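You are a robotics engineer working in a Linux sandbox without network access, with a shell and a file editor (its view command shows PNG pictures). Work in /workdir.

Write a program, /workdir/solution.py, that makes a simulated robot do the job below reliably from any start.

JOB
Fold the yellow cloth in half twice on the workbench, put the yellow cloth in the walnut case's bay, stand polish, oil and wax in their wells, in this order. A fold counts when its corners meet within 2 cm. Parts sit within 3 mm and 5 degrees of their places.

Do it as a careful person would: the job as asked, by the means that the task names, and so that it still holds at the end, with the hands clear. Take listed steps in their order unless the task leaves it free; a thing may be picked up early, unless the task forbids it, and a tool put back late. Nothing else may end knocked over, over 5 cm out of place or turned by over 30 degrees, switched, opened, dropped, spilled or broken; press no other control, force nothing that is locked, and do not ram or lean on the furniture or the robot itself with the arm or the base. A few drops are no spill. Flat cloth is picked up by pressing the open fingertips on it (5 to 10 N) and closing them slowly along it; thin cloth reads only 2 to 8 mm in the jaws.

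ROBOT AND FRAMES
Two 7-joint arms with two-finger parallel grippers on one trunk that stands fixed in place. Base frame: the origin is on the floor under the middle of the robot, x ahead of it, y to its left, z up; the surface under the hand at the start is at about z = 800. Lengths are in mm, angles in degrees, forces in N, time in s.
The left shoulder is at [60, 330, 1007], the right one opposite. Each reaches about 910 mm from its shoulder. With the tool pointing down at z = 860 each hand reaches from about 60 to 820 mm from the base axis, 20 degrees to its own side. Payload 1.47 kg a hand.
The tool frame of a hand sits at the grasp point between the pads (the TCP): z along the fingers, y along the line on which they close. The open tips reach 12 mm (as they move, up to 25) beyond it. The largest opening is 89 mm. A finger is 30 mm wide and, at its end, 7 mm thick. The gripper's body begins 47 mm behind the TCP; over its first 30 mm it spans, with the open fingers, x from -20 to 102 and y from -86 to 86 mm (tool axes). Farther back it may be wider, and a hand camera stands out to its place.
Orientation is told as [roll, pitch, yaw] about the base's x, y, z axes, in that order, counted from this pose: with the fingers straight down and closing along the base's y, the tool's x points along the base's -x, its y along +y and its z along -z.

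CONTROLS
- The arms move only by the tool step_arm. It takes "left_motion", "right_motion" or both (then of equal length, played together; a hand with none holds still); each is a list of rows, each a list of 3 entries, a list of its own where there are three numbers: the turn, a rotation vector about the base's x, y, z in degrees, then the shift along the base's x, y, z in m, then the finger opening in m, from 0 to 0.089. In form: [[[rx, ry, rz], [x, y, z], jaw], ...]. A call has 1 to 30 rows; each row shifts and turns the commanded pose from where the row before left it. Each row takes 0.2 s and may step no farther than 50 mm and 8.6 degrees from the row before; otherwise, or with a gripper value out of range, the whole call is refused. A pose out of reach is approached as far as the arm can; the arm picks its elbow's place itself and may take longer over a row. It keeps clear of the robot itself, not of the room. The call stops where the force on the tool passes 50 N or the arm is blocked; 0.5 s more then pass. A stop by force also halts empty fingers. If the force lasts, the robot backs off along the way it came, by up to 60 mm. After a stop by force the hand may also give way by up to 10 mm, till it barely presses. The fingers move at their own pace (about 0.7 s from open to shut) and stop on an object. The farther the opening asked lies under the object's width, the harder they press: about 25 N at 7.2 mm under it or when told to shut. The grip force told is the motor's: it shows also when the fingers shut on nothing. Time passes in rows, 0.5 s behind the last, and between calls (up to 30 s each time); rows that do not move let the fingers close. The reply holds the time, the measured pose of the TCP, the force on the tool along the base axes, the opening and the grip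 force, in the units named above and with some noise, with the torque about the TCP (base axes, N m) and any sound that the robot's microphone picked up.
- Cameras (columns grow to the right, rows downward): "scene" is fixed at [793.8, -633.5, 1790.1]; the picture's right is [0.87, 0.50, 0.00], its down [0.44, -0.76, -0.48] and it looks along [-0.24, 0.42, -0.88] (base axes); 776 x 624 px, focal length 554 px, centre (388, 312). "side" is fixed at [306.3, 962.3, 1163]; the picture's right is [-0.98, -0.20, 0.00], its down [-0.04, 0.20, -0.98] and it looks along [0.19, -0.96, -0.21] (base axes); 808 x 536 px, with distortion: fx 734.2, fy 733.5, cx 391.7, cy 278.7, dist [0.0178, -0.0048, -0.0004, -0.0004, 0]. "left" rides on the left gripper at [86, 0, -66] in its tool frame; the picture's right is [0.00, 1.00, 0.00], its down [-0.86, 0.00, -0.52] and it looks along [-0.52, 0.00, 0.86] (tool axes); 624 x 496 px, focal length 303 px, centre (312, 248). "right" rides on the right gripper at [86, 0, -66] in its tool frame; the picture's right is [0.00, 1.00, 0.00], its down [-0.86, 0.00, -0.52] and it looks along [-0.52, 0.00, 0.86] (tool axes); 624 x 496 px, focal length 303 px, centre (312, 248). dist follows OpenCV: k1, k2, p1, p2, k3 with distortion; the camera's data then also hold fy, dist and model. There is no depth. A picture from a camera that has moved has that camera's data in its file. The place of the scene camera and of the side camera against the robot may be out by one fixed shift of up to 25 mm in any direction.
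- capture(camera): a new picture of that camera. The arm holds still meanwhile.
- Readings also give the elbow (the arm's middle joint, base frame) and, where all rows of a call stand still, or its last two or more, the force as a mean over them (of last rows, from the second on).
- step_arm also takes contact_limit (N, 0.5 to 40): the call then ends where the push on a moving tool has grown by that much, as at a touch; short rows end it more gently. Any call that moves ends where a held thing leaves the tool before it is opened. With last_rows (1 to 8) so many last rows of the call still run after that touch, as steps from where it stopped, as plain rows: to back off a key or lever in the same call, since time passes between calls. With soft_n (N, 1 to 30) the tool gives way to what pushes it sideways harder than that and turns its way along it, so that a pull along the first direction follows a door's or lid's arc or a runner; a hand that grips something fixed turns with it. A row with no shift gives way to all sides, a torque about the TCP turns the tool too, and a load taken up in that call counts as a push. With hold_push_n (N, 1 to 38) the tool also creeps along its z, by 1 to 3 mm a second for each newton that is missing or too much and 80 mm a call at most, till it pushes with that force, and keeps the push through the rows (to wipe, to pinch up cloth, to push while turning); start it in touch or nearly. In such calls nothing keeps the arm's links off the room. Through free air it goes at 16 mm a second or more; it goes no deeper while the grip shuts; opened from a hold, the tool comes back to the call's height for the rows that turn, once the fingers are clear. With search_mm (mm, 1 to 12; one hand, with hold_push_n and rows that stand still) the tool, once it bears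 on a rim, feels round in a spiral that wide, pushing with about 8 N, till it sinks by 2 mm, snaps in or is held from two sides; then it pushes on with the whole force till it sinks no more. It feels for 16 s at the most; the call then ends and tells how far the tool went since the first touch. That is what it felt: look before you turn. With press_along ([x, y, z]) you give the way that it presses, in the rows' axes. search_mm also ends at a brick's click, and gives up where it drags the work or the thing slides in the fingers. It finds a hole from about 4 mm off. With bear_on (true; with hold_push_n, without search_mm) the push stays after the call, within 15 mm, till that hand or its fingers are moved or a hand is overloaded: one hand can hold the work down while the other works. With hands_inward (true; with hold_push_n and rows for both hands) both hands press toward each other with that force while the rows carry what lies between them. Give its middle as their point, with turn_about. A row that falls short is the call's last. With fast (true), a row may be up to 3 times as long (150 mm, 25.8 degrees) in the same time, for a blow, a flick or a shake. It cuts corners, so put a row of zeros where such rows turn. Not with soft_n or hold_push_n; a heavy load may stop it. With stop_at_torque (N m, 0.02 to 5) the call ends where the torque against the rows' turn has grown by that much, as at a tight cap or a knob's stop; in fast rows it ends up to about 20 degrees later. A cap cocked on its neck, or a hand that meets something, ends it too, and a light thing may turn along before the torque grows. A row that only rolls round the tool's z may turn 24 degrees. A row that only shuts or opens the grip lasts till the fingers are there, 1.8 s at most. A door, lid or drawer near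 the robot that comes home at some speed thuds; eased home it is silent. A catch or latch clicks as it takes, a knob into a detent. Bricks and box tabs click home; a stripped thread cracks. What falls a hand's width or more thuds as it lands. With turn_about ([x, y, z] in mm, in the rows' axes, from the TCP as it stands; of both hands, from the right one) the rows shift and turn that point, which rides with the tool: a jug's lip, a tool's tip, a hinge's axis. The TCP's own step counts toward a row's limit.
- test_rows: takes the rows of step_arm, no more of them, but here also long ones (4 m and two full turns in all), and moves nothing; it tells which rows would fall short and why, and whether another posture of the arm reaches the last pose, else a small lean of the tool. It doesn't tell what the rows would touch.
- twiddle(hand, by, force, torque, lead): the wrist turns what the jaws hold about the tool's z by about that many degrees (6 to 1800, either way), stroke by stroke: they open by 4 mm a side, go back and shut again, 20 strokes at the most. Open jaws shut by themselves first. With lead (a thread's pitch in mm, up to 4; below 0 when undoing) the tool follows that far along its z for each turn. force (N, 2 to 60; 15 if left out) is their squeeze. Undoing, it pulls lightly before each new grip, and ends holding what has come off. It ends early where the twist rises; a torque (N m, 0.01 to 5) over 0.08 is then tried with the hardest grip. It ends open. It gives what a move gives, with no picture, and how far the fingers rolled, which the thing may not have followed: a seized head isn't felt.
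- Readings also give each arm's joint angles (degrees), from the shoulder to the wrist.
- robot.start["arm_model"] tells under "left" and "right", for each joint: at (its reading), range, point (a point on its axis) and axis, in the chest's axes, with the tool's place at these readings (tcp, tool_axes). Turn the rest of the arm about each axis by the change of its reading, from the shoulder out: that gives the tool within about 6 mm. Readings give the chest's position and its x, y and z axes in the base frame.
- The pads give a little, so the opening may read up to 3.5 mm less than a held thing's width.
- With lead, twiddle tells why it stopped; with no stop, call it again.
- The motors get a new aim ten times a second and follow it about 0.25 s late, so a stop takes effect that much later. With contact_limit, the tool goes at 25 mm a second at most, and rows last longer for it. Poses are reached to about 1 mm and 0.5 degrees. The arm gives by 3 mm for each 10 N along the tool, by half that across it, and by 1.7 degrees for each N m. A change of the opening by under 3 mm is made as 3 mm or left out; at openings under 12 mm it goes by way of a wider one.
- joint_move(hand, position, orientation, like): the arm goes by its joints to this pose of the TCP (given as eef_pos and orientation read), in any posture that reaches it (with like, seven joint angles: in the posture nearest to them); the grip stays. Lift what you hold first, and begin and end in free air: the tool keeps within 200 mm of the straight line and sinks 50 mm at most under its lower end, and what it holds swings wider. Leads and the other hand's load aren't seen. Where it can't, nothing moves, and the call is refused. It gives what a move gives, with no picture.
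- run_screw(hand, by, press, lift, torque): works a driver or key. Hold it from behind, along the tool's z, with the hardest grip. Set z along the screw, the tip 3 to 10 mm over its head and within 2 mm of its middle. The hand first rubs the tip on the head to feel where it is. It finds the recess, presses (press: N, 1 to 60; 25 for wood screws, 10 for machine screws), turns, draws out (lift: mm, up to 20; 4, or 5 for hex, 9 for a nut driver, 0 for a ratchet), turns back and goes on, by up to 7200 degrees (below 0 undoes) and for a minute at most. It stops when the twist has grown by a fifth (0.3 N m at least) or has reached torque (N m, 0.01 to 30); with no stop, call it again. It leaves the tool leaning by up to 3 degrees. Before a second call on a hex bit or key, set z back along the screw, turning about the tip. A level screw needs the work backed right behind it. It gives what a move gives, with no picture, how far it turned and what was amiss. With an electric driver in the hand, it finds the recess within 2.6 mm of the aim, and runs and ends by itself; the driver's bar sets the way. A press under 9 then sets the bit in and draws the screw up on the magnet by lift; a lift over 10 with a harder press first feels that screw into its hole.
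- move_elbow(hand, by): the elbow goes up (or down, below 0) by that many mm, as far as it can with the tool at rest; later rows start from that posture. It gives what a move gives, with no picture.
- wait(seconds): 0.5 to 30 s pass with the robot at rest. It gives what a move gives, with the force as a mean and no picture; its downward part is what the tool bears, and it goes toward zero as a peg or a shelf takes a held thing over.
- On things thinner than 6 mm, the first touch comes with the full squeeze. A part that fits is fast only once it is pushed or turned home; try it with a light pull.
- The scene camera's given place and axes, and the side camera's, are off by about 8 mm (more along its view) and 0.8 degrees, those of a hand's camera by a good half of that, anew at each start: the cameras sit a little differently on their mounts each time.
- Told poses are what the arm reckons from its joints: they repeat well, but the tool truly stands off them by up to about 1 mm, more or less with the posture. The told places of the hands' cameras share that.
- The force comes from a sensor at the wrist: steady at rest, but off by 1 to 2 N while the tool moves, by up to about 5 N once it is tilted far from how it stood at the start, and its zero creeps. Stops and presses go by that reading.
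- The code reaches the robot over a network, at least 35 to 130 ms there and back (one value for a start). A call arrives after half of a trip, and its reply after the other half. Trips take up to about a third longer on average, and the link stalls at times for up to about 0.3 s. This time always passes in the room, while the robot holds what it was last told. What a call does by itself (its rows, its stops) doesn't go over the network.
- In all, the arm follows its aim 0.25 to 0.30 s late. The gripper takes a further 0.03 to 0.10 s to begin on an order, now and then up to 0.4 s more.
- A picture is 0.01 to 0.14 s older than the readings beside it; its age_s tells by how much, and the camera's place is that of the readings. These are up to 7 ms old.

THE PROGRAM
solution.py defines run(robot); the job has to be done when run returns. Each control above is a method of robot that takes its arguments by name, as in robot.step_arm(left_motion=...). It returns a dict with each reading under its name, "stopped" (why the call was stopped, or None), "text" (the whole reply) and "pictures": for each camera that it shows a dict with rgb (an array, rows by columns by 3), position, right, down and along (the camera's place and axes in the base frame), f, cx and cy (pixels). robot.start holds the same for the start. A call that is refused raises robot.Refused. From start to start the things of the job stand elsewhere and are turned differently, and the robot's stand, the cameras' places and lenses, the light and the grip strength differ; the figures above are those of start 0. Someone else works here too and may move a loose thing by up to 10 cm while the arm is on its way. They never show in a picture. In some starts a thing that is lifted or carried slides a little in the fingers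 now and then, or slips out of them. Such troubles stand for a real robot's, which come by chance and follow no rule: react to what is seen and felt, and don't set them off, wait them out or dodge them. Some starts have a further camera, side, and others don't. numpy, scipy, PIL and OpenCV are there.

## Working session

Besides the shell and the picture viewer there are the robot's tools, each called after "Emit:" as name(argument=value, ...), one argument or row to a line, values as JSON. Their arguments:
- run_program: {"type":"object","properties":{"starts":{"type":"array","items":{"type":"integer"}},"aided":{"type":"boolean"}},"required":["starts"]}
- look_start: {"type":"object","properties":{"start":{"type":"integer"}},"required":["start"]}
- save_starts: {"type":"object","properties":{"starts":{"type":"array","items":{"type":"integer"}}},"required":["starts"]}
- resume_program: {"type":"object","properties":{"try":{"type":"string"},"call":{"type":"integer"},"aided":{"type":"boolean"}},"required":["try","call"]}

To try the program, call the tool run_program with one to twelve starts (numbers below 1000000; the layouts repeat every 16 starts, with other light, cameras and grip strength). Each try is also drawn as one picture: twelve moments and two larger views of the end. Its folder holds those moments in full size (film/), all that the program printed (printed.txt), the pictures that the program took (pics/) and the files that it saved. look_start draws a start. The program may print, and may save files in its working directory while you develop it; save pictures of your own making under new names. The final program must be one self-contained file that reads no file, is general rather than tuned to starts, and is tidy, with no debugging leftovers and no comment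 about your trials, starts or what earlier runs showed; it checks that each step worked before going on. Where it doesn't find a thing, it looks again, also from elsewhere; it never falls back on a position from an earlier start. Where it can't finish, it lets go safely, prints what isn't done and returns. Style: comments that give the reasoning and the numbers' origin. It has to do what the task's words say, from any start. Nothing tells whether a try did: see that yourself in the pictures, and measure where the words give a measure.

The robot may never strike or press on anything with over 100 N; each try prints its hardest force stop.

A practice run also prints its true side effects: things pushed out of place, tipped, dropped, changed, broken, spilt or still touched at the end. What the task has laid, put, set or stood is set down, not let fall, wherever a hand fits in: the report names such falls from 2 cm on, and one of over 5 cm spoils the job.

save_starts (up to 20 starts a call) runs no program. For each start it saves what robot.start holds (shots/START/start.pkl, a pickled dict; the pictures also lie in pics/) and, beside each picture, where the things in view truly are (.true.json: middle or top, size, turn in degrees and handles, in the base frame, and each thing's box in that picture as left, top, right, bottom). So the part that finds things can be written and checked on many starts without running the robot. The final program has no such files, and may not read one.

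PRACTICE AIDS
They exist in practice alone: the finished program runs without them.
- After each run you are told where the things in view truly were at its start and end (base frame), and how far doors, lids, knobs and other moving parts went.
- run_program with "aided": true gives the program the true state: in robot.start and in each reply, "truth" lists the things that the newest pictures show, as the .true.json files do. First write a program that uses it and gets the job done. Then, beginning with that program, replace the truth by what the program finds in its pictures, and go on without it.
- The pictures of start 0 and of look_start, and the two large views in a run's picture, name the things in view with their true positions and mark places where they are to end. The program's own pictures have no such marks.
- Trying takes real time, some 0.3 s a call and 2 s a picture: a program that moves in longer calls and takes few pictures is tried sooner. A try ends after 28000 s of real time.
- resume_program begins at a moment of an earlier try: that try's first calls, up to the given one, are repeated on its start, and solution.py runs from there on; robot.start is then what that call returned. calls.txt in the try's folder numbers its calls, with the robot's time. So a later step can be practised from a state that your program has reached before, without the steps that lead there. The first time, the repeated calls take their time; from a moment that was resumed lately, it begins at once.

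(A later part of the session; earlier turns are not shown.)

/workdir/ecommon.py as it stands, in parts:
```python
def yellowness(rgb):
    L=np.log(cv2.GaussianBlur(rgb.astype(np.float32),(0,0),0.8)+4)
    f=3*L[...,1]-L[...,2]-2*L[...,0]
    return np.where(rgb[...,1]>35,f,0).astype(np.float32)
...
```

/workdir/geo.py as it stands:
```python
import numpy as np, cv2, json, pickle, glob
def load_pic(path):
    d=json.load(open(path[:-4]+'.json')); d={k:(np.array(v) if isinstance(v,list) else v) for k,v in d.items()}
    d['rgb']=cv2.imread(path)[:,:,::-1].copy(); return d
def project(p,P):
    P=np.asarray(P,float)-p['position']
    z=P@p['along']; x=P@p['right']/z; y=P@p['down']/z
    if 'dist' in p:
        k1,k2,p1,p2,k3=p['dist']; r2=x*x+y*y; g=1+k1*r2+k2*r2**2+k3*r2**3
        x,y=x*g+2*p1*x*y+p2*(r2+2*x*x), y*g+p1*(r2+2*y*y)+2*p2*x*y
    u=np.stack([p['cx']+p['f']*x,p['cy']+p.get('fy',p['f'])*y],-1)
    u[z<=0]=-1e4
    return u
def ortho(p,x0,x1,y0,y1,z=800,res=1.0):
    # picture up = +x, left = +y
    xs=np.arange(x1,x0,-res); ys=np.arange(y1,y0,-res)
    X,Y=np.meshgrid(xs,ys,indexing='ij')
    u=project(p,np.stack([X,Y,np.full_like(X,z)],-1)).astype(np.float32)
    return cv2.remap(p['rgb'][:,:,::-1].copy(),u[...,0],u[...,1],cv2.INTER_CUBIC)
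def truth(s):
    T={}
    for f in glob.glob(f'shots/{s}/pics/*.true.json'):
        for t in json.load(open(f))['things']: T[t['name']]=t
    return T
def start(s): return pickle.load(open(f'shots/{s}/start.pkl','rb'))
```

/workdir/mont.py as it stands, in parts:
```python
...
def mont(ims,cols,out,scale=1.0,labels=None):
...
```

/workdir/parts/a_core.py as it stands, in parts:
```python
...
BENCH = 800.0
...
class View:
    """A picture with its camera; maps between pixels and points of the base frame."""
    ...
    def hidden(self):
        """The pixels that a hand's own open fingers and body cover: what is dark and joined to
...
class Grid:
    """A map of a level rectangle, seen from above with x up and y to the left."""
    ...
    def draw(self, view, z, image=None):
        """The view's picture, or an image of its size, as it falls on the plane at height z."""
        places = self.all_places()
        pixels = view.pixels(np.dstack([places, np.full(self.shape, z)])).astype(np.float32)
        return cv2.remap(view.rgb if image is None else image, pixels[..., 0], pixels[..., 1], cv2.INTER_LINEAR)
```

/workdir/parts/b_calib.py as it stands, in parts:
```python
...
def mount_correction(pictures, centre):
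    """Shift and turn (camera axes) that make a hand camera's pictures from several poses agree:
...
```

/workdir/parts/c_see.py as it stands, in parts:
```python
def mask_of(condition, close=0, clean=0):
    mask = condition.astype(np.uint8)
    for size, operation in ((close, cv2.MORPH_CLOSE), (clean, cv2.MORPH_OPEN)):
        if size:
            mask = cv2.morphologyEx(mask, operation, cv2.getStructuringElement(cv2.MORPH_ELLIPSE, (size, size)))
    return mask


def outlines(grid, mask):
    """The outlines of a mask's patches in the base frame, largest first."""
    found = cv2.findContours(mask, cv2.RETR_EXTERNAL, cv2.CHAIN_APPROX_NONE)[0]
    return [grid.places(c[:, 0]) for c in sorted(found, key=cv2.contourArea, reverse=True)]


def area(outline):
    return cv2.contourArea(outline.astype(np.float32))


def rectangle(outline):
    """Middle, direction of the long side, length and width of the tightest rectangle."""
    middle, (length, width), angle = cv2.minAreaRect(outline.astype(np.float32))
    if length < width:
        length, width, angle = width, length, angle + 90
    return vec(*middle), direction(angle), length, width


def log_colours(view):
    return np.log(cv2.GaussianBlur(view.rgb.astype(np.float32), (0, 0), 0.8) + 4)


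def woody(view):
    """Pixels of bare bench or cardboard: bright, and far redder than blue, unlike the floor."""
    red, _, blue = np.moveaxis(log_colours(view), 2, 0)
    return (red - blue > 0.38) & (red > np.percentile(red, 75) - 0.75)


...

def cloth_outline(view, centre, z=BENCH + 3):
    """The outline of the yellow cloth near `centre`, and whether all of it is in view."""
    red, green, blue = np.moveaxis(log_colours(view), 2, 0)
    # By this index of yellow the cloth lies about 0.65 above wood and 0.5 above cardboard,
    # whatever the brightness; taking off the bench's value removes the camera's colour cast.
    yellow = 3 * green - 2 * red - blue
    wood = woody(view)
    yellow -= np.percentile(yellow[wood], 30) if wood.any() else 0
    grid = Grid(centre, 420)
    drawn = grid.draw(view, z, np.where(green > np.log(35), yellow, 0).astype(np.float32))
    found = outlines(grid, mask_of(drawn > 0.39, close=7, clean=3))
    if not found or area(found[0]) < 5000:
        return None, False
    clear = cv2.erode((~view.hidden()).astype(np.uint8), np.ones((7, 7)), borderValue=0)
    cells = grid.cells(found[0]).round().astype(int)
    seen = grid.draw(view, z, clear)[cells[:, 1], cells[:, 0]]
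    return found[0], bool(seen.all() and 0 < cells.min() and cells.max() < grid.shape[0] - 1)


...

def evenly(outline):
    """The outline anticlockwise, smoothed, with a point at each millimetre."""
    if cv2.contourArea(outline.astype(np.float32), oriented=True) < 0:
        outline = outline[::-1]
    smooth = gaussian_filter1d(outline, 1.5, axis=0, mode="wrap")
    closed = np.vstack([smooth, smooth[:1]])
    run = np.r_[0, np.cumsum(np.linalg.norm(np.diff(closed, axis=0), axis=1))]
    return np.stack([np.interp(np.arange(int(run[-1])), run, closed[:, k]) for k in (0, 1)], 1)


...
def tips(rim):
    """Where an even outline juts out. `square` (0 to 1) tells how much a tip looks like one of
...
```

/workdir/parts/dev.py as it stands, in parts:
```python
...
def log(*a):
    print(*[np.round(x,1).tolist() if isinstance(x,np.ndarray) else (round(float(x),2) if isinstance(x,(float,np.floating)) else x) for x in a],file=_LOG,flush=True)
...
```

View /workdir/v/a.png

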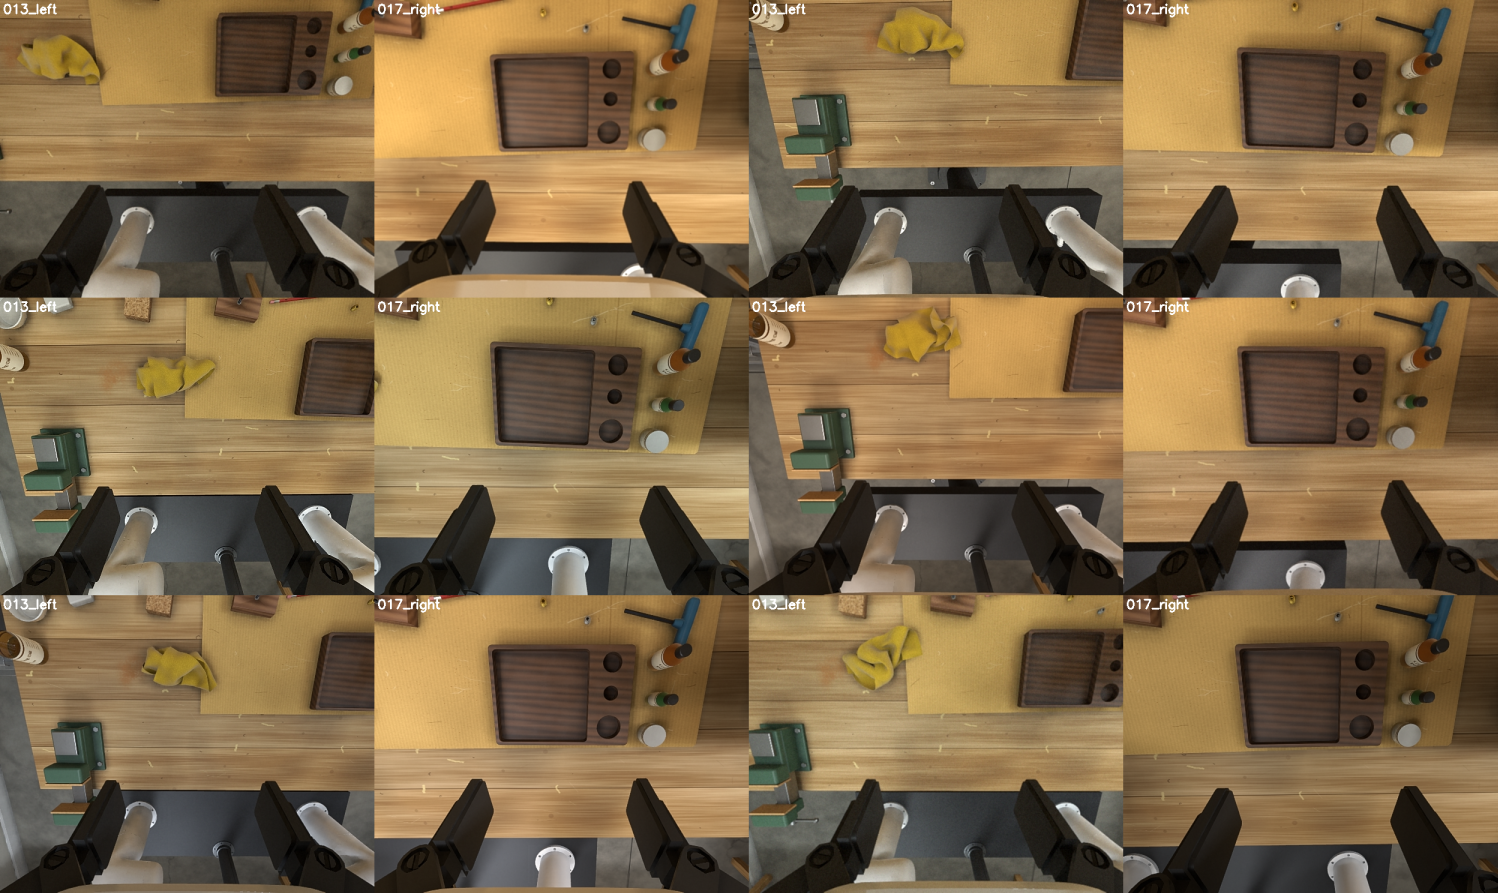

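```bash
cd /workdir && cat > t5.py <<'E'
import geo,glob,pickle,time,sys,mont
exec(open('parts/a_core.py').read()+open('parts/b_calib.py').read()+open('parts/c_see.py').read())
np.set_printoptions(suppress=True,linewidth=200,precision=2)
for d in sorted(glob.glob('runs/015_*')):
    T=pickle.load(open(d+'/T.pkl','rb'))
    v=View(geo.load_pic(sorted(glob.glob(d+'/pics/*left.png'))[-1]))
    L=log_colours(v); r,g,b=np.moveaxis(L,2,0)
    w=woody(v); y=3*g-2*r-b; y0=np.percentile(y[w],30); y-=y0
    m=(y>0.39)&(g>np.log(35))
    n,lab,st,ce=cv2.connectedComponentsWithStats(m.astype(np.uint8))
    print(d,'wood r-g, r-b',np.median((r-g)[w]),np.median((r-b)[w]),'y0',y0)
    for k in np.argsort(-st[:,4])[1:4]:
        q=lab==k; print('   ',st[k,4],ce[k],'r-g',np.percentile((r-g)[q],[5,50,95]),'r-b',np.percentile((r-b)[q],[5,50,95]),'y',np.percentile(y[q],[5,50,95]))
print(T.keys()); print(T['walnut case']); 
for k in T:
    if any(x in k for x in ('polish','oil','wax','well','bay')): print(k,T[k])
E
python3 t5.py
```

```text
runs/015_start16 wood r-g, r-b 0.18804884 0.6016412 y0 0.0021892563
    6868 [100.82 272.55] r-g [-0.3  -0.24 -0.11] r-b [-0.11 -0.    0.24] y [0.51 0.72 0.83]
    5109 [285.2  131.35] r-g [0.16 0.18 0.2 ] r-b [0.97 1.25 1.35] y [0.44 0.72 0.82]
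    1438 [ 96.48 376.84] r-g [-0.31 -0.28 -0.12] r-b [-0.11 -0.09  0.23] y [0.51 0.77 0.83]
runs/015_start21 wood r-g, r-b 0.26913738 0.7109351 y0 -0.14618015
    6503 [129.29 240.11] r-g [-0.21 -0.14 -0.01] r-b [0.02 0.09 0.35] y [0.47 0.67 0.81]
    5888 [283.39  67.08] r-g [0.25 0.26 0.29] r-b [1.08 1.41 1.5 ] y [0.42 0.76 0.86]
    1440 [122.42 346.17] r-g [-0.21 -0.19  0.02] r-b [0.02 0.03 0.41] y [0.48 0.76 0.82]
runs/015_start28 wood r-g, r-b 0.19685125 0.558908 y0 -0.07764444
    6384 [130.3  265.91] r-g [-0.29 -0.23 -0.09] r-b [-0.16 -0.07  0.21] y [0.49 0.71 0.83]
    4925 [298.97 123.19] r-g [0.17 0.19 0.23] r-b [0.91 1.22 1.37] y [0.43 0.73 0.84]
    868 [111.95 373.47] r-g [-0.3  -0.28 -0.12] r-b [-0.15 -0.14  0.14] y [0.48 0.77 0.82]
runs/015_start35 wood r-g, r-b 0.17722178 0.5768204 y0 0.0064346325
    6918 [ 53.17 266.02] r-g [-0.32 -0.25 -0.12] r-b [-0.13 -0.02  0.19] y [0.5  0.74 0.85]
    6478 [224.59 102.05] r-g [0.15 0.17 0.19] r-b [0.9  1.17 1.32] y [0.42 0.65 0.81]
    1672 [ 48.67 370.29] r-g [-0.33 -0.29 -0.13] r-b [-0.13 -0.08  0.18] y [0.46 0.79 0.86]
runs/015_start4 wood r-g, r-b 0.24344635 0.73238397 y0 -0.056187145
    5788 [106.06  97.96] r-g [0.19 0.22 0.27] r-b [0.98 1.31 1.52] y [0.43 0.69 0.87]
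    275 [589.79  89.01] r-g [-0.47 -0.34  0.08] r-b [0.23 0.36 0.75] y [0.46 1.45 1.72]
    188 [610.59   5.65] r-g [-0.56 -0.46 -0.21] r-b [-0.7  -0.59 -0.24] y [0.45 0.84 1.03]
runs/015_start9 wood r-g, r-b 0.23282504 0.687449 y0 -0.07077432
    6766 [284.84  58.62] r-g [0.21 0.22 0.25] r-b [1.04 1.33 1.45] y [0.44 0.72 0.86]
    6710 [122.25 213.1 ] r-g [-0.25 -0.19 -0.06] r-b [-0.01  0.05  0.31] y [0.51 0.71 0.85]
    1682 [117.37 320.51] r-g [-0.26 -0.23 -0.04] r-b [-0.01  0.01  0.35] y [0.5  0.79 0.86]
dict_keys(['yellow cloth', 'workbench', "walnut case's bay", 'walnut case', 'guitar polish bottle', 'fretboard oil bottle', 'fret wax tin', 'vise jaw', 'vise handle', 'finishing oil bottle', 'sanding block', 'black neck bolt', 'cardboard sheet', 'steel threaded insert', 'brass threaded insert', 'long hex key', 'pencil', 'maple offcut', 'pine block', 'plywood board', 'grip mat', 'drill press table'])
{'name': 'walnut case', 'centre': [657.0, -362.0, 818.0], 'size': [284.0, 200.0, 28.0], 'yaw': -92.0, 'tilt': 0, 'foot_top_z': [804.0, 832.0]}
walnut case's bay {'name': "walnut case's bay", 'top': [659.0, -322.0, 812.0], 'size': [190.0, 184.0], 'yaw': -92.0}
guitar polish bottle {'name': 'guitar polish bottle', 'centre': [724.0, -559.0, 854.0], 'size': [35.0, 35.0, 100.0], 'yaw': -88.0, 'tilt': 0, 'foot_top_z': [804.0, 904.0]}
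fretboard oil bottle {'name': 'fretboard oil bottle', 'centre': [649.0, -557.0, 846.0], 'size': [27.0, 27.0, 85.0], 'yaw': -85.0, 'tilt': 0, 'foot_top_z': [804.0, 889.0]}
fret wax tin {'name': 'fret wax tin', 'centre': [574.0, -555.0, 822.0], 'size': [48.0, 48.0, 37.0], 'yaw': -92.0, 'tilt': 0, 'foot_top_z': [804.0, 841.0]}
finishing oil bottle {'name': 'finishing oil bottle', 'centre': [720.0, 570.0, 874.0], 'size': [58.0, 58.0, 148.0], 'yaw': -80.0, 'tilt': 0, 'foot_top_z': [800.0, 948.0]}
```

```bash
cd /workdir && cat > t6.py <<'E'
import geo,glob,pickle,time,sys,mont
exec(open('parts/a_core.py').read()+open('parts/b_calib.py').read()+open('parts/c_see.py').read())
np.set_printoptions(suppress=True,linewidth=200,precision=1)
C={};ims=[]
for d in sorted(glob.glob('runs/015_*')):
    T=pickle.load(open(d+'/T.pkl','rb')); c=T['walnut case']['centre']
    for h,cen,n in (('left',(500,150),4),('right',(c[0],c[1]-80),5)):
        P=[geo.load_pic(f) for f in sorted(glob.glob(d+'/pics/*%s.png'%h))[-n:]]
        k=C[d,h]=mount_correction(P,cen)
    print(d,k,c,T['walnut case']['yaw'])
    if d[-2:] in ('t4','16'):
        for p in P[:1]+P[3:]:
            G=Grid((c[0],c[1]-90),(125,150),0.6); ims.append(G.draw(View(p,k),832)[:,:,::-1])
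pickle.dump(C,open('v/calib.pkl','wb'))
mont.mont(ims,3,'v/a.png',1)
E
python3 t6.py
```

```text
runs/015_start16 [-4.   0.5  5.2 -0.3  0.1  0.1] [558.0, -314.0, 818.0] -92.0
runs/015_start21 [-2.5  1.6 -5.  -0.1  0.2  0.3] [621.0, -350.0, 818.0] -91.0
runs/015_start28 [ 3.6  0.5 -5.1 -0.4 -0.6  0.2] [570.0, -357.0, 818.0] -91.0
runs/015_start35 [-2.6 -1.2  7.7 -0.2  0.   0.7] [579.0, -224.0, 818.0] -90.0
runs/015_start4 [  1.3   4.9 -20.3   0.2  -0.3  -0.4] [618.0, -76.0, 818.0] -89.0
runs/015_start9 [ 2.6  1.5 -0.   0.  -0.1 -0.2] [657.0, -362.0, 818.0] -92.0
```

View /workdir/v/a.png

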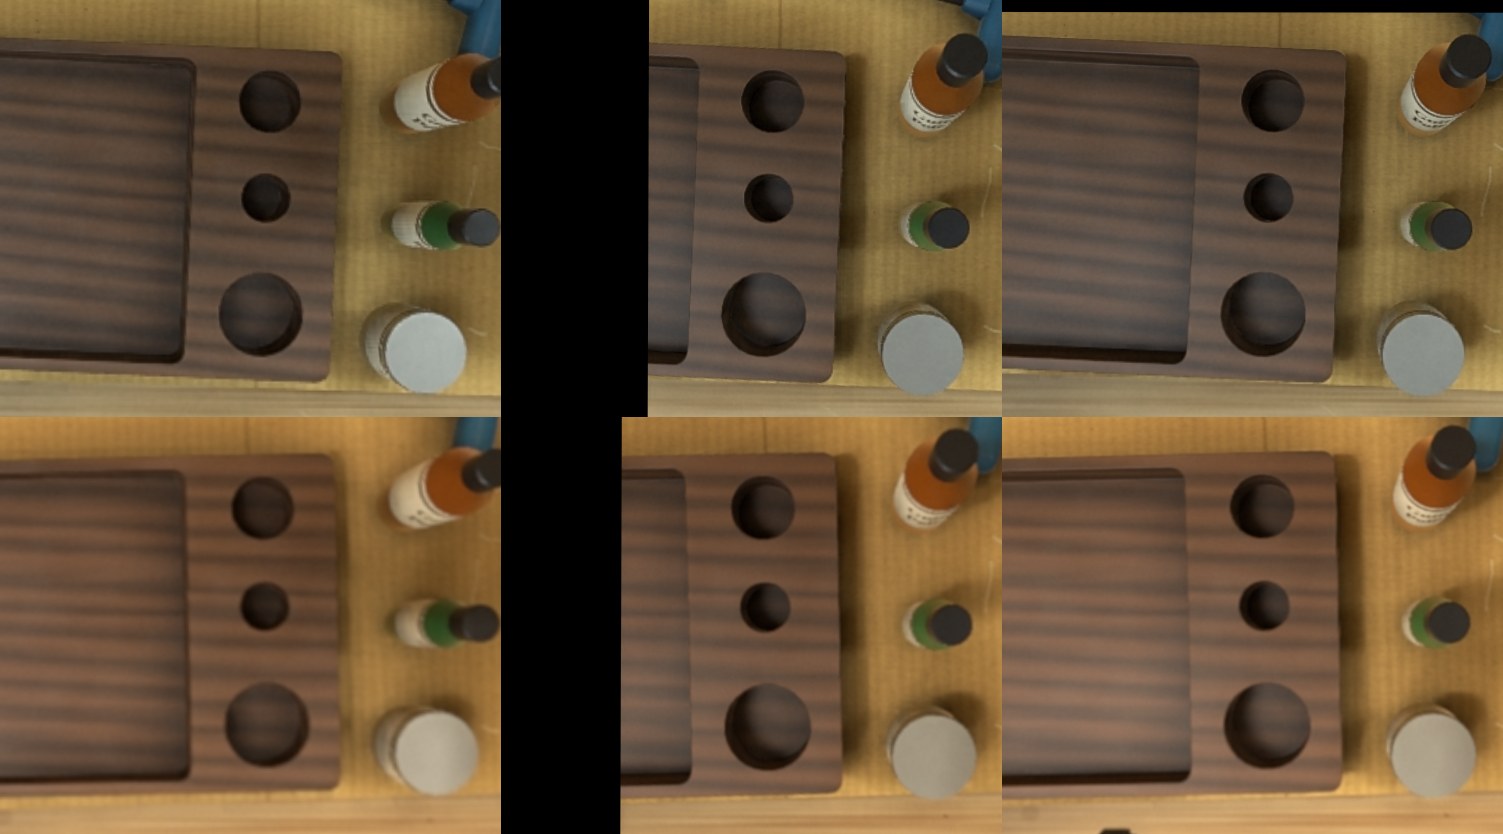

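```bash
cd /workdir && python3 - <<'E'
s=open('parts/c_see.py').read()
old=s[s.index('def cloth_outline'):s.index('def evenly')]
new='''def yellowness(view):
    """By this index the cloth lies about 0.7 above wood and 0.5 above cardboard, whatever the
    brightness; taking off the wood's value removes the camera's colour cast. Green things score
    high too, but are far less red than wood, while the cloth is just as red."""
    red, green, blue = np.moveaxis(log_colours(view), 2, 0)
    yellow, wood = 3 * green - 2 * red - blue, woody(view)
    if not wood.any():
        return np.zeros_like(yellow)
    plausible = (green > np.log(30)) & (red - green > np.median((red - green)[wood]) - 0.17)
    return np.where(plausible, yellow - np.percentile(yellow[wood], 30), 0).astype(np.float32)


def cloth_outline(view, centre, z=BENCH + 3):
    """The outline of the yellow cloth near `centre`, and whether all of it is in view."""
    grid = Grid(centre, 420)
    found = outlines(grid, mask_of(grid.draw(view, z, yellowness(view)) > 0.39, close=7, clean=3))
    if not found or area(found[0]) < 5000:
        return None, False
    clear = cv2.erode((~view.hidden()).astype(np.uint8), np.ones((7, 7)), borderValue=0)
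    cells = grid.cells(found[0]).round().astype(int)
    seen = grid.draw(view, z, clear)[cells[:, 1], cells[:, 0]]
    return found[0], bool(seen.all() and 0 < cells.min() and cells.max() < grid.shape[0] - 1)


'''
s=s.replace(old,new)
open('parts/c_see.py','w').write(s)
E
cat > t4.py <<'E'
import geo,glob,pickle,time,sys,mont,os
exec(open('parts/a_core.py').read()+open('parts/b_calib.py').read()+open('parts/c_see.py').read())
np.set_printoptions(suppress=True,linewidth=200,precision=1)
ims=[]
for f in sorted(glob.glob('runs/004_*/pics/*left.png')):
    if os.path.basename(f).startswith('000'): continue
    v=View(geo.load_pic(f)); o,full=cloth_outline(v,v.origin)
    if o is None: print('none',f); continue
    G=Grid(rectangle(o)[0],230); im=G.draw(v,803)[:,:,::-1].copy(); rim=evenly(o)
    cv2.polylines(im,[G.cells(rim).astype(np.int32)],True,(0,0,255) if not full else (0,255,0),1)
    for t in tips(rim):
        q=G.cells(t.place).astype(int); cv2.circle(im,tuple(q),3,(255,0,0),-1); cv2.putText(im,'%d/%.1f'%(t.angle,t.square),tuple(q+[-25,-8]),0,0.6,(255,0,0),2)
    ims.append(im)
print(len(ims))
mont.mont(ims,6,'v/a.png',0.66)
E
python3 t4.py; ls runs
```

```text
32
002_start0
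003_start0
003_start10
003_start3
003_start5
003_start7
003_start9
004_start0
004_start1
004_start14
004_start2
004_start4
004_start5
004_start8
004_start9
005_start14
006_start14
007_start14
008_start14
009_start14
010_start14
011_start14
012_start14
013_start14
014_start14
015_start16
015_start21
015_start28
015_start35
015_start4
015_start9
```

View /workdir/v/a.png

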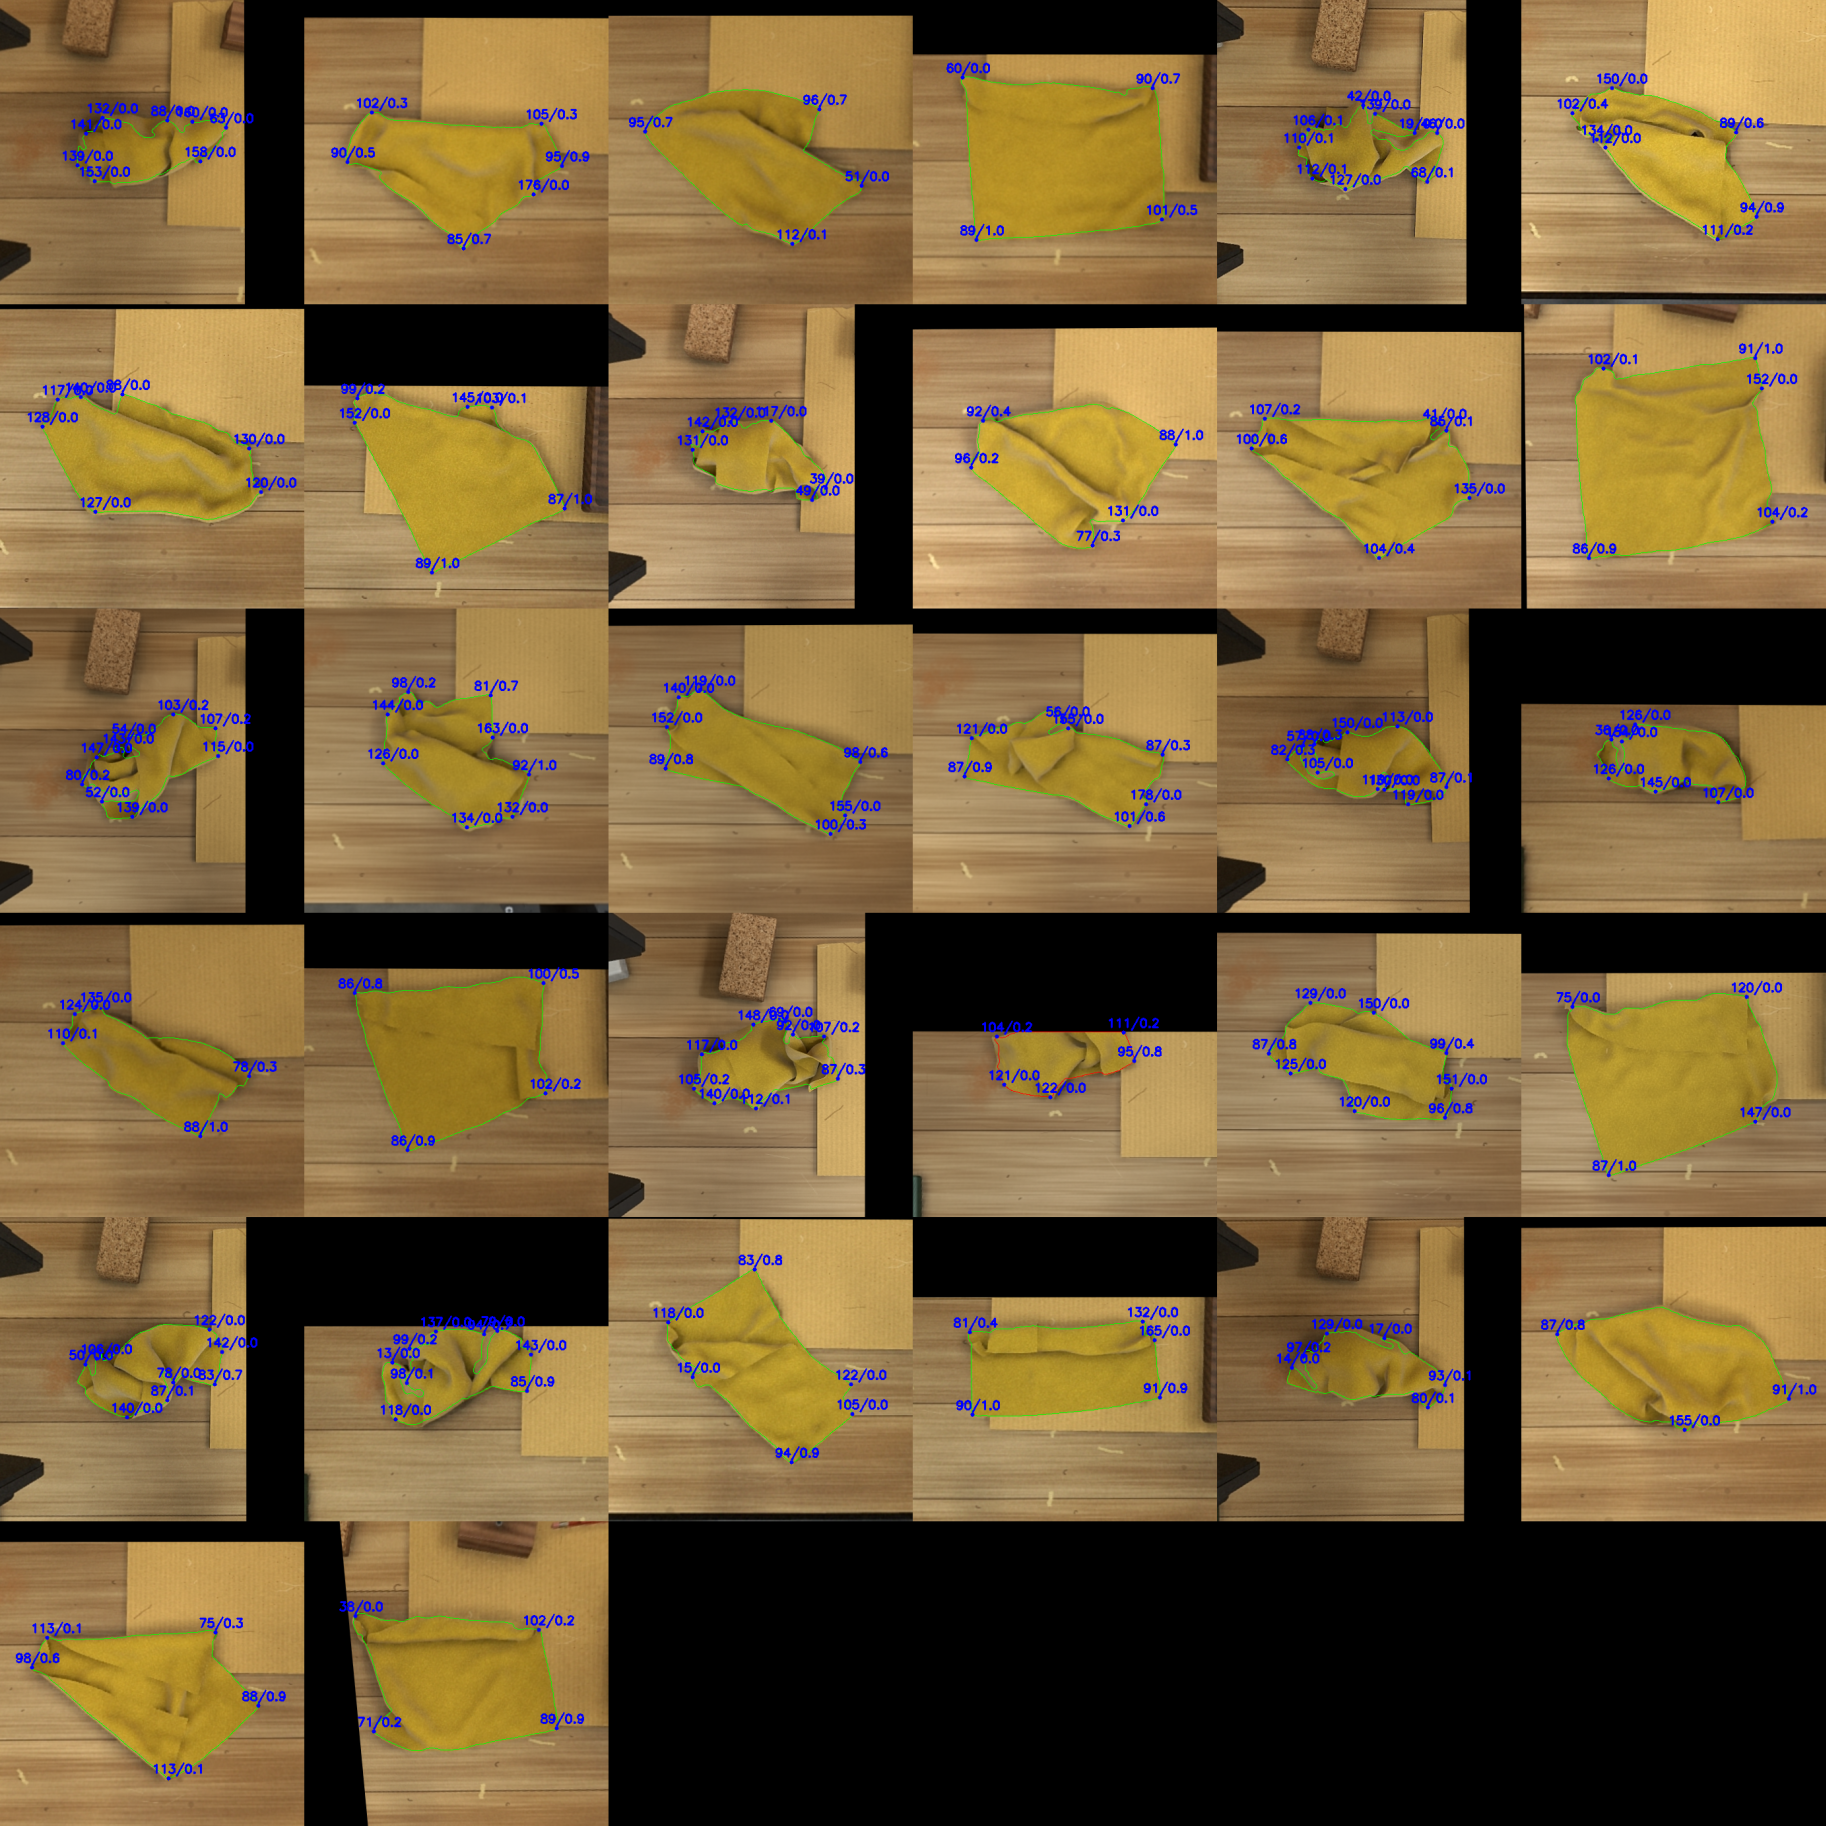

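```bash
cd /workdir && for f in e3 e4 e5 e7 e8 e9 e11 e12; do echo "## $f"; cat $f.py; done
```

```text
## e3
def yellowness(rgb):
    L=np.log(cv2.GaussianBlur(rgb.astype(np.float32),(0,0),0.8)+4)
    f=3*L[...,1]-L[...,2]-2*L[...,0]
    return np.where(rgb[...,1]>35,f,0).astype(np.float32)
def cam_pose(target,height,yaw,pitch):
    # TCP pose such that the camera is straight above target
    return at(target,BENCH+height)-euler(0,pitch,yaw)@vec(86,0,-66)
def look(g,hand,c,height=500,name=None,others={}):
    yaw=g.yaw_for(hand,c,0,90,)
    g.move({hand:[dict(p=cam_pose(c,height,yaw,17),yaw=yaw,pitch=17,roll=0,jaw=OPEN)],**others})
    v=View(g.robot.capture(camera=hand)['pictures'][hand])
    G=Grid(c,320); f=G.draw(v,803,yellowness(v.rgb))
    m=cv2.morphologyEx((f>0.33).astype(np.uint8),cv2.MORPH_CLOSE,np.ones((7,7)))
    cs=cv2.findContours(m,cv2.RETR_EXTERNAL,cv2.CHAIN_APPROX_NONE)[0]
    k=max(cs,key=cv2.contourArea)
    if name:
        im=G.draw(v,803)[:,:,::-1].copy()
        for i,q in enumerate(g.robot.corners()): cv2.putText(im,str(i),tuple(G.cells(q).astype(int)+[3,-3]),0,0.6,(255,0,0),2); cv2.circle(im,tuple(G.cells(q).astype(int)),2,(255,0,0),-1)
        cv2.imwrite(name+'.png',im)
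    return G.places(k[:,0])
def inward(o,v):
    n=o[np.linalg.norm(o-v,axis=1)<45]; return unit(n.mean(0)-v)
def pinch(g,spots,w=40,inset=18):
    P={h:v+d*inset for h,(v,d) in spots.items()}
    g.move({h:[dict(p=at(P[h],900),yaw=g.yaw_for(h,P[h],heading(spots[h][1])+90,prefer=azimuth(h,P[h])+180),pitch=0,jaw=w),dict(z=842)] for h in spots})
    for h in spots:
        g.move({h:[dict(z=815,pace=5)]},contact_limit=4)
    g.move({h:[dict(z=max(g.aim[h][2]-2.5,822)),dict(jaw=0,rows=6),dict(rows=1)] for h in spots})
def run(robot):
    robot=Spy(robot); g=Arms(robot); T=robot.T
    x0=T['workbench']['top'][0]-260; y0=T['walnut case']['centre'][1]+142
    c=vec(x0+215,max(y0+230,50))
    o=look(g,'left',T['yellow cloth']['centre'][:2],330,'L0',{'right':[dict(p=vec(330,-300,1050),yaw=150)]})
    v=o[np.argmax(o[:,1])]
    u=unit(vec(0.35,1))
    for it in range(2):
        pinch(g,{'left':(v,inward(o,v))})
        a=c-u*240; b=c+u*200
        yaw=g.yaw_for('left',b,heading(u)+90)
        g.move({'left':[dict(z=1000),dict(p=at(a,1260),yaw=yaw),dict(rows=2),dict(p=at(a+u*40,1190),pace=30),dict(p=at(b-u*40,860),pace=35),dict(p=at(b,832),pace=25),dict(jaw=40,rows=2),dict(z=900)]})
        o=look(g,'left',c,500,'L%d'%(it+1))
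        v=o[np.argmax(np.linalg.norm(o-b,axis=1))]
    Cc=v; Aa=o[np.argmax(o@u)]; ax=unit(Aa-Cc)
    lat=np.abs((o-Aa)@left_of(ax)); lat[np.linalg.norm(o-Aa,axis=1)<260]=0
    Q=o[np.argmax(lat)]
    pinch(g,{'left':(Aa,inward(o,Aa)),'right':(Q,inward(o,Q))})
    L=np.linalg.norm(g.aim['left'][:2]-g.aim['right'][:2])
    dy=90-heading(g.aim['left'][:2]-g.aim['right'][:2])
    log('L',L,'dy',dy)
    pl={}
    for h,s in (('left',1),('right',-1)):
        y=c[1]+s*L/2
        pl[h]=[dict(z=1000),dict(p=vec(x0+20,y,1160),yaw=g.aim[h][5]+dy),dict(rows=2),dict(p=vec(x0+60,y,1080),pace=30),dict(p=vec(x0+340,y,860),pace=35),dict(p=vec(x0+390,y,834),pace=25),dict(jaw=40,rows=2),dict(z=900)]
    g.move(pl)
    look(g,'left',c,500,'L3',{'right':[dict(p=vec(330,-300,1050))]})
## e4
def pinch2(g,spots,w=50,inset=22,press=3.0):
    P={h:v+d*inset for h,(v,d) in spots.items()}
    g.move({h:[dict(p=at(P[h],880),yaw=g.yaw_for(h,P[h],heading(spots[h][1])+90,prefer=azimuth(h,P[h])+180),pitch=0,roll=0,jaw=w),dict(z=838)] for h in spots})
    for h in spots:
        g.move({h:[dict(z=815,pace=3)]},contact_limit=4)
    g.move({h:[dict(z=g.aim[h][2]-press),dict(rows=1)] for h in spots})
    g.move({h:[dict(jaw=14,rows=3)] for h in spots})
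    g.move({h:[dict(jaw=0)] for h in spots})
    g.move({h:[dict(z=g.aim[h][2]+5)] for h in spots})
def run(robot):
    robot=Spy(robot); g=Arms(robot)
    x0=250; c=vec(x0+215,140)
    robot.capture(camera='left'); C=robot.corners()[:,:2]; m=C.mean(0)
    pinch2(g,{'left':(C[0],unit(m-C[0])),'right':(C[1],unit(m-C[1]))})
    L=np.linalg.norm(g.aim['left'][:2]-g.aim['right'][:2])
    dy=90-heading(g.aim['left'][:2]-g.aim['right'][:2])
    log('L',L,'dy',dy)
    pl={}
    for h,s in (('left',1),('right',-1)):
        y=c[1]+s*(L+4)/2
        pl[h]=[dict(p=vec(480,y,1130)),dict(p=vec(x0+10,y,1150),yaw=g.aim[h][5]+dy),dict(rows=2),dict(p=vec(x0+40,y,1080),pace=30),dict(p=vec(x0+300,y,860),pace=35),dict(p=vec(x0+350,y,840),pace=25),dict(z=832)]
    g.move(pl)
    robot.capture(camera='left');robot.capture(camera='right')
    g.move({h:[dict(jaw=40),dict(z=900)] for h in HANDS})
    look(g,'left',c,500,'L3',{'right':[dict(p=vec(330,-300,1050))]})
## e5
def run(robot):
    robot=Spy(robot); g=Arms(robot)
    x0=250; c=vec(x0+215,140)
    robot.capture(camera='left'); C=robot.corners()[:,:2]; m=C.mean(0)
    e=unit(C[3]-C[2]); n=-left_of(e)
    pinch2(g,{'left':(C[3]-e*20,n),'right':(C[2]+e*20,n)},w=40,inset=17)
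    robot.capture(camera='left');robot.capture(camera='right')
    L=np.linalg.norm(g.aim['left'][:2]-g.aim['right'][:2])
    dy=90-heading(g.aim['left'][:2]-g.aim['right'][:2])
    log('L',L,'dy',dy)
    pl={}
    for h,s in (('left',1),('right',-1)):
        y=c[1]+s*(L+2)/2
        pl[h]=[dict(p=vec(480,y,1130),yaw=g.aim[h][5]+dy),dict(p=vec(x0+400,y,1140)),dict(rows=2),dict(p=vec(x0+370,y,1075),pace=30),dict(p=vec(x0+130,y,865),pace=35),dict(p=vec(x0+70,y,850),pace=25),dict(z=832)]
    g.move(pl)
    robot.capture(camera='left');robot.capture(camera='right')
    g.move({h:[dict(jaw=40),dict(z=900)] for h in HANDS})
    look(g,'left',c,500,'L3',{'right':[dict(p=vec(330,-300,1050))]})
## e7
def run(robot):
    robot=Spy(robot); g=Arms(robot)
    x0=250; c=vec(x0+215,140)
    robot.capture(camera='left'); C=robot.corners()[:,:2]; m=C.mean(0)
    C[3]+=vec(-4,10)
    a,b=(C[0]+C[1])/2,(C[2]+C[3])/2; e=unit(a-b)
    P={'left':a-e*17,'right':b+e*17}
    pinch3(g,P,{'left':g.yaw_for('left',a,heading(e)+180,360),'right':g.yaw_for('right',b,heading(e),360)})
    robot.capture(camera='left');robot.capture(camera='right')
    d=left_of(e)
    g.move({h:[dict(p=at(P[h]-d*0,995)),dict(p=at(P[h]-d*80,995)),dict(rows=3)] for h in P})
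    robot.capture(camera='side')
    g.move({h:[dict(p=at(P[h]-d*50,960),pace=15),dict(p=at(P[h]+d*70,850),pace=25),dict(p=at(P[h]+d*110,834),pace=20)] for h in P})
    robot.capture(camera='left');robot.capture(camera='right')
    g.move({h:[dict(jaw=40),dict(z=900)] for h in HANDS})
    look(g,'left',c,400,'L3',{'right':[dict(p=vec(330,-300,1050))]}); report(g)
## e8
def rect(o):
    (cx,cy),(a,b),ang=cv2.minAreaRect(o.astype(np.float32)); e=direction(ang)
    if a<b: a,b,e=b,a,left_of(e)
    return vec(cx,cy),e,a,b
def run(robot):
    robot=Spy(robot); g=Arms(robot)
    x0=250; c=vec(x0+215,140)
    o=look(g,'left',c,400,'L0'); report(g)
    m,d,a,b=rect(o); d=d*np.sign(d[0]); e=left_of(d); log('rect',m,d,a,b)
    P={'left':m+e*(b/2-17),'right':m-e*(b/2-17)}
    Y={'left':g.yaw_for('left',m,heading(e)+180,360),'right':g.yaw_for('right',m,heading(e),360)}
    g.move({h:[dict(p=at(P[h]+e*s*60,900),yaw=Y[h],pitch=0,roll=0,jaw=44)] for h,s in (('left',1),('right',-1))})
    r=robot.test_rows(left_motion=[[[0,0,0],[*(-e*0.005),0],0.044]]*18,right_motion=[[[0,0,0],[*(e*0.005),0],0.044]]*18); log(r['text'])
    pinch3(g,P,Y)
    robot.capture(camera='left');robot.capture(camera='right')
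    g.move({h:[dict(p=at(P[h]-d*0,995)),dict(p=at(P[h]-d*80,995)),dict(rows=3)] for h in P})
    robot.capture(camera='side')
    g.move({h:[dict(p=at(P[h]-d*40,965),pace=15),dict(p=at(P[h]+d*70,855),pace=25),dict(p=at(P[h]+d*110,838),pace=20)] for h in P})
    robot.capture(camera='left');robot.capture(camera='right')
    g.move({h:[dict(jaw=40),dict(z=900)] for h in HANDS})
    look(g,'left',c,300,'L3',{'right':[dict(p=vec(330,-300,1050))]}); report(g)
## e9
def rect(o):
    (cx,cy),(a,b),ang=cv2.minAreaRect(o.astype(np.float32)); e=direction(ang)
    if a<b: a,b,e=b,a,left_of(e)
    return vec(cx,cy),e,a,b
def run(robot):
    robot=Spy(robot); g=Arms(robot)
    g.move({'left':[dict(p=vec(380,400,1050))]})
    robot.capture(camera='scene'); m=vec(479,206)
    g.move({'right':[dict(p=cam_pose(m,300,180,17),yaw=180,pitch=17,roll=0,jaw=OPEN)]})
    o=look(g,'right',m,300,'L0'); report(g)
    m,d,a,b=rect(o); log('rect',m,d,a,b)
    if abs(d[0])<0.7: d,a,b=left_of(d),b,a
    d=d*np.sign(d[0]); e=left_of(d)
    P={'right':m+d*(a/2-10)}
    pinch3(g,P,{'right':g.yaw_for('right',m,heading(e),180,prefer=270)},w=36)
    robot.capture(camera='right')
    bay=vec(604,-192); u=direction(-3); yaw=g.aim['right'][5]-3-heading(d)
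    p=P['right']
    g.move({'right':[dict(p=at(p-d*20,900)),dict(p=at(p-d*70,1010)),dict(rows=2)]})
    robot.capture(camera='side')
    g.move({'right':[dict(p=at(bay-u*135,1010),yaw=yaw),dict(z=975),dict(rows=2)]})
    robot.capture(camera='scene')
    g.move({'right':[dict(p=at(bay-u*60,965),pace=20),dict(p=at(bay+u*35,875),pace=20),dict(p=at(bay+u*58,846),pace=15)]})
    robot.capture(camera='right')
    g.move({'right':[dict(jaw=30),dict(z=900)]})
    look(g,'right',bay,300,'L3'); report(g)
## e11
def run(robot):
    robot=Spy(robot); g=Arms(robot)
    x0=250; c=vec(x0+215,140)
    robot.capture(camera='left'); C=robot.corners()[:,:2]; m=C.mean(0)
    C[3]+=vec(-4,10)
    a,b=(C[0]+C[1])/2,(C[2]+C[3])/2; e=unit(a-b)
    P={'left':a-e*INSET,'right':b+e*INSET}
    Y={'left':g.yaw_for('left',a,heading(e)+180,360),'right':g.yaw_for('right',b,heading(e),360)}
    g.move({h:[dict(p=at(P[h],880),yaw=Y[h],pitch=0,roll=0,jaw=W),dict(z=833)] for h in P})
    g.move({h:[dict(rows=5)] for h in P},hold_push_n=PUSH)
    g.move({h:[dict(jaw=0,rows=2)] for h in P},hold_push_n=PUSH)
    g.move({h:[dict(z=840)] for h in P})
    robot.capture(camera='left');robot.capture(camera='right')
    d=left_of(e)
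    g.move({h:[dict(p=at(P[h]-d*0,900)),dict(p=at(P[h]-d*80,995)),dict(rows=3)] for h in P})
    g.move({'left':[dict(p=g.aim['left'][:3]+at(e*12,0))],'right':[dict(p=g.aim['right'][:3]-at(e*12,0))]},contact_limit=3)
    robot.capture(camera='side')
    P={h:g.aim[h][:2]+d*80 for h in P}
    g.move({h:[dict(p=at(P[h]-d*50,965),pace=15),dict(p=at(P[h]+d*70,855),pace=25),dict(p=at(P[h]+d*110,834),pace=20)] for h in P})
    g.move({h:[dict(jaw=40),dict(z=900)] for h in HANDS})
    look(g,'left',c,400,'L3',{'right':[dict(p=vec(330,-300,1050))]}); report(g)
## e12
def run(robot):
    robot=Spy(robot); g=Arms(robot)
    def rows(L): return [[[0,0,0],[v/1000 for v in r],0] for r in L]
    def shake(L):
        robot.step_arm(left_motion=rows(L),right_motion=rows(L),fast=True)
        robot.wait(seconds=0.7); robot.capture(camera='side')
    robot.wait(seconds=3); robot.capture(camera='side')
    robot.step_arm(left_motion=rows([[0,0,40]]*3),right_motion=rows([[0,0,40]]*3))
    shake([[0,100,0],[0,-100,0]]*3)
    shake([[0,0,100],[0,0,-100]]*3)
    shake([[0,100,0],[0,100,0],[0,-100,0],[0,-100,0]]*2)
```

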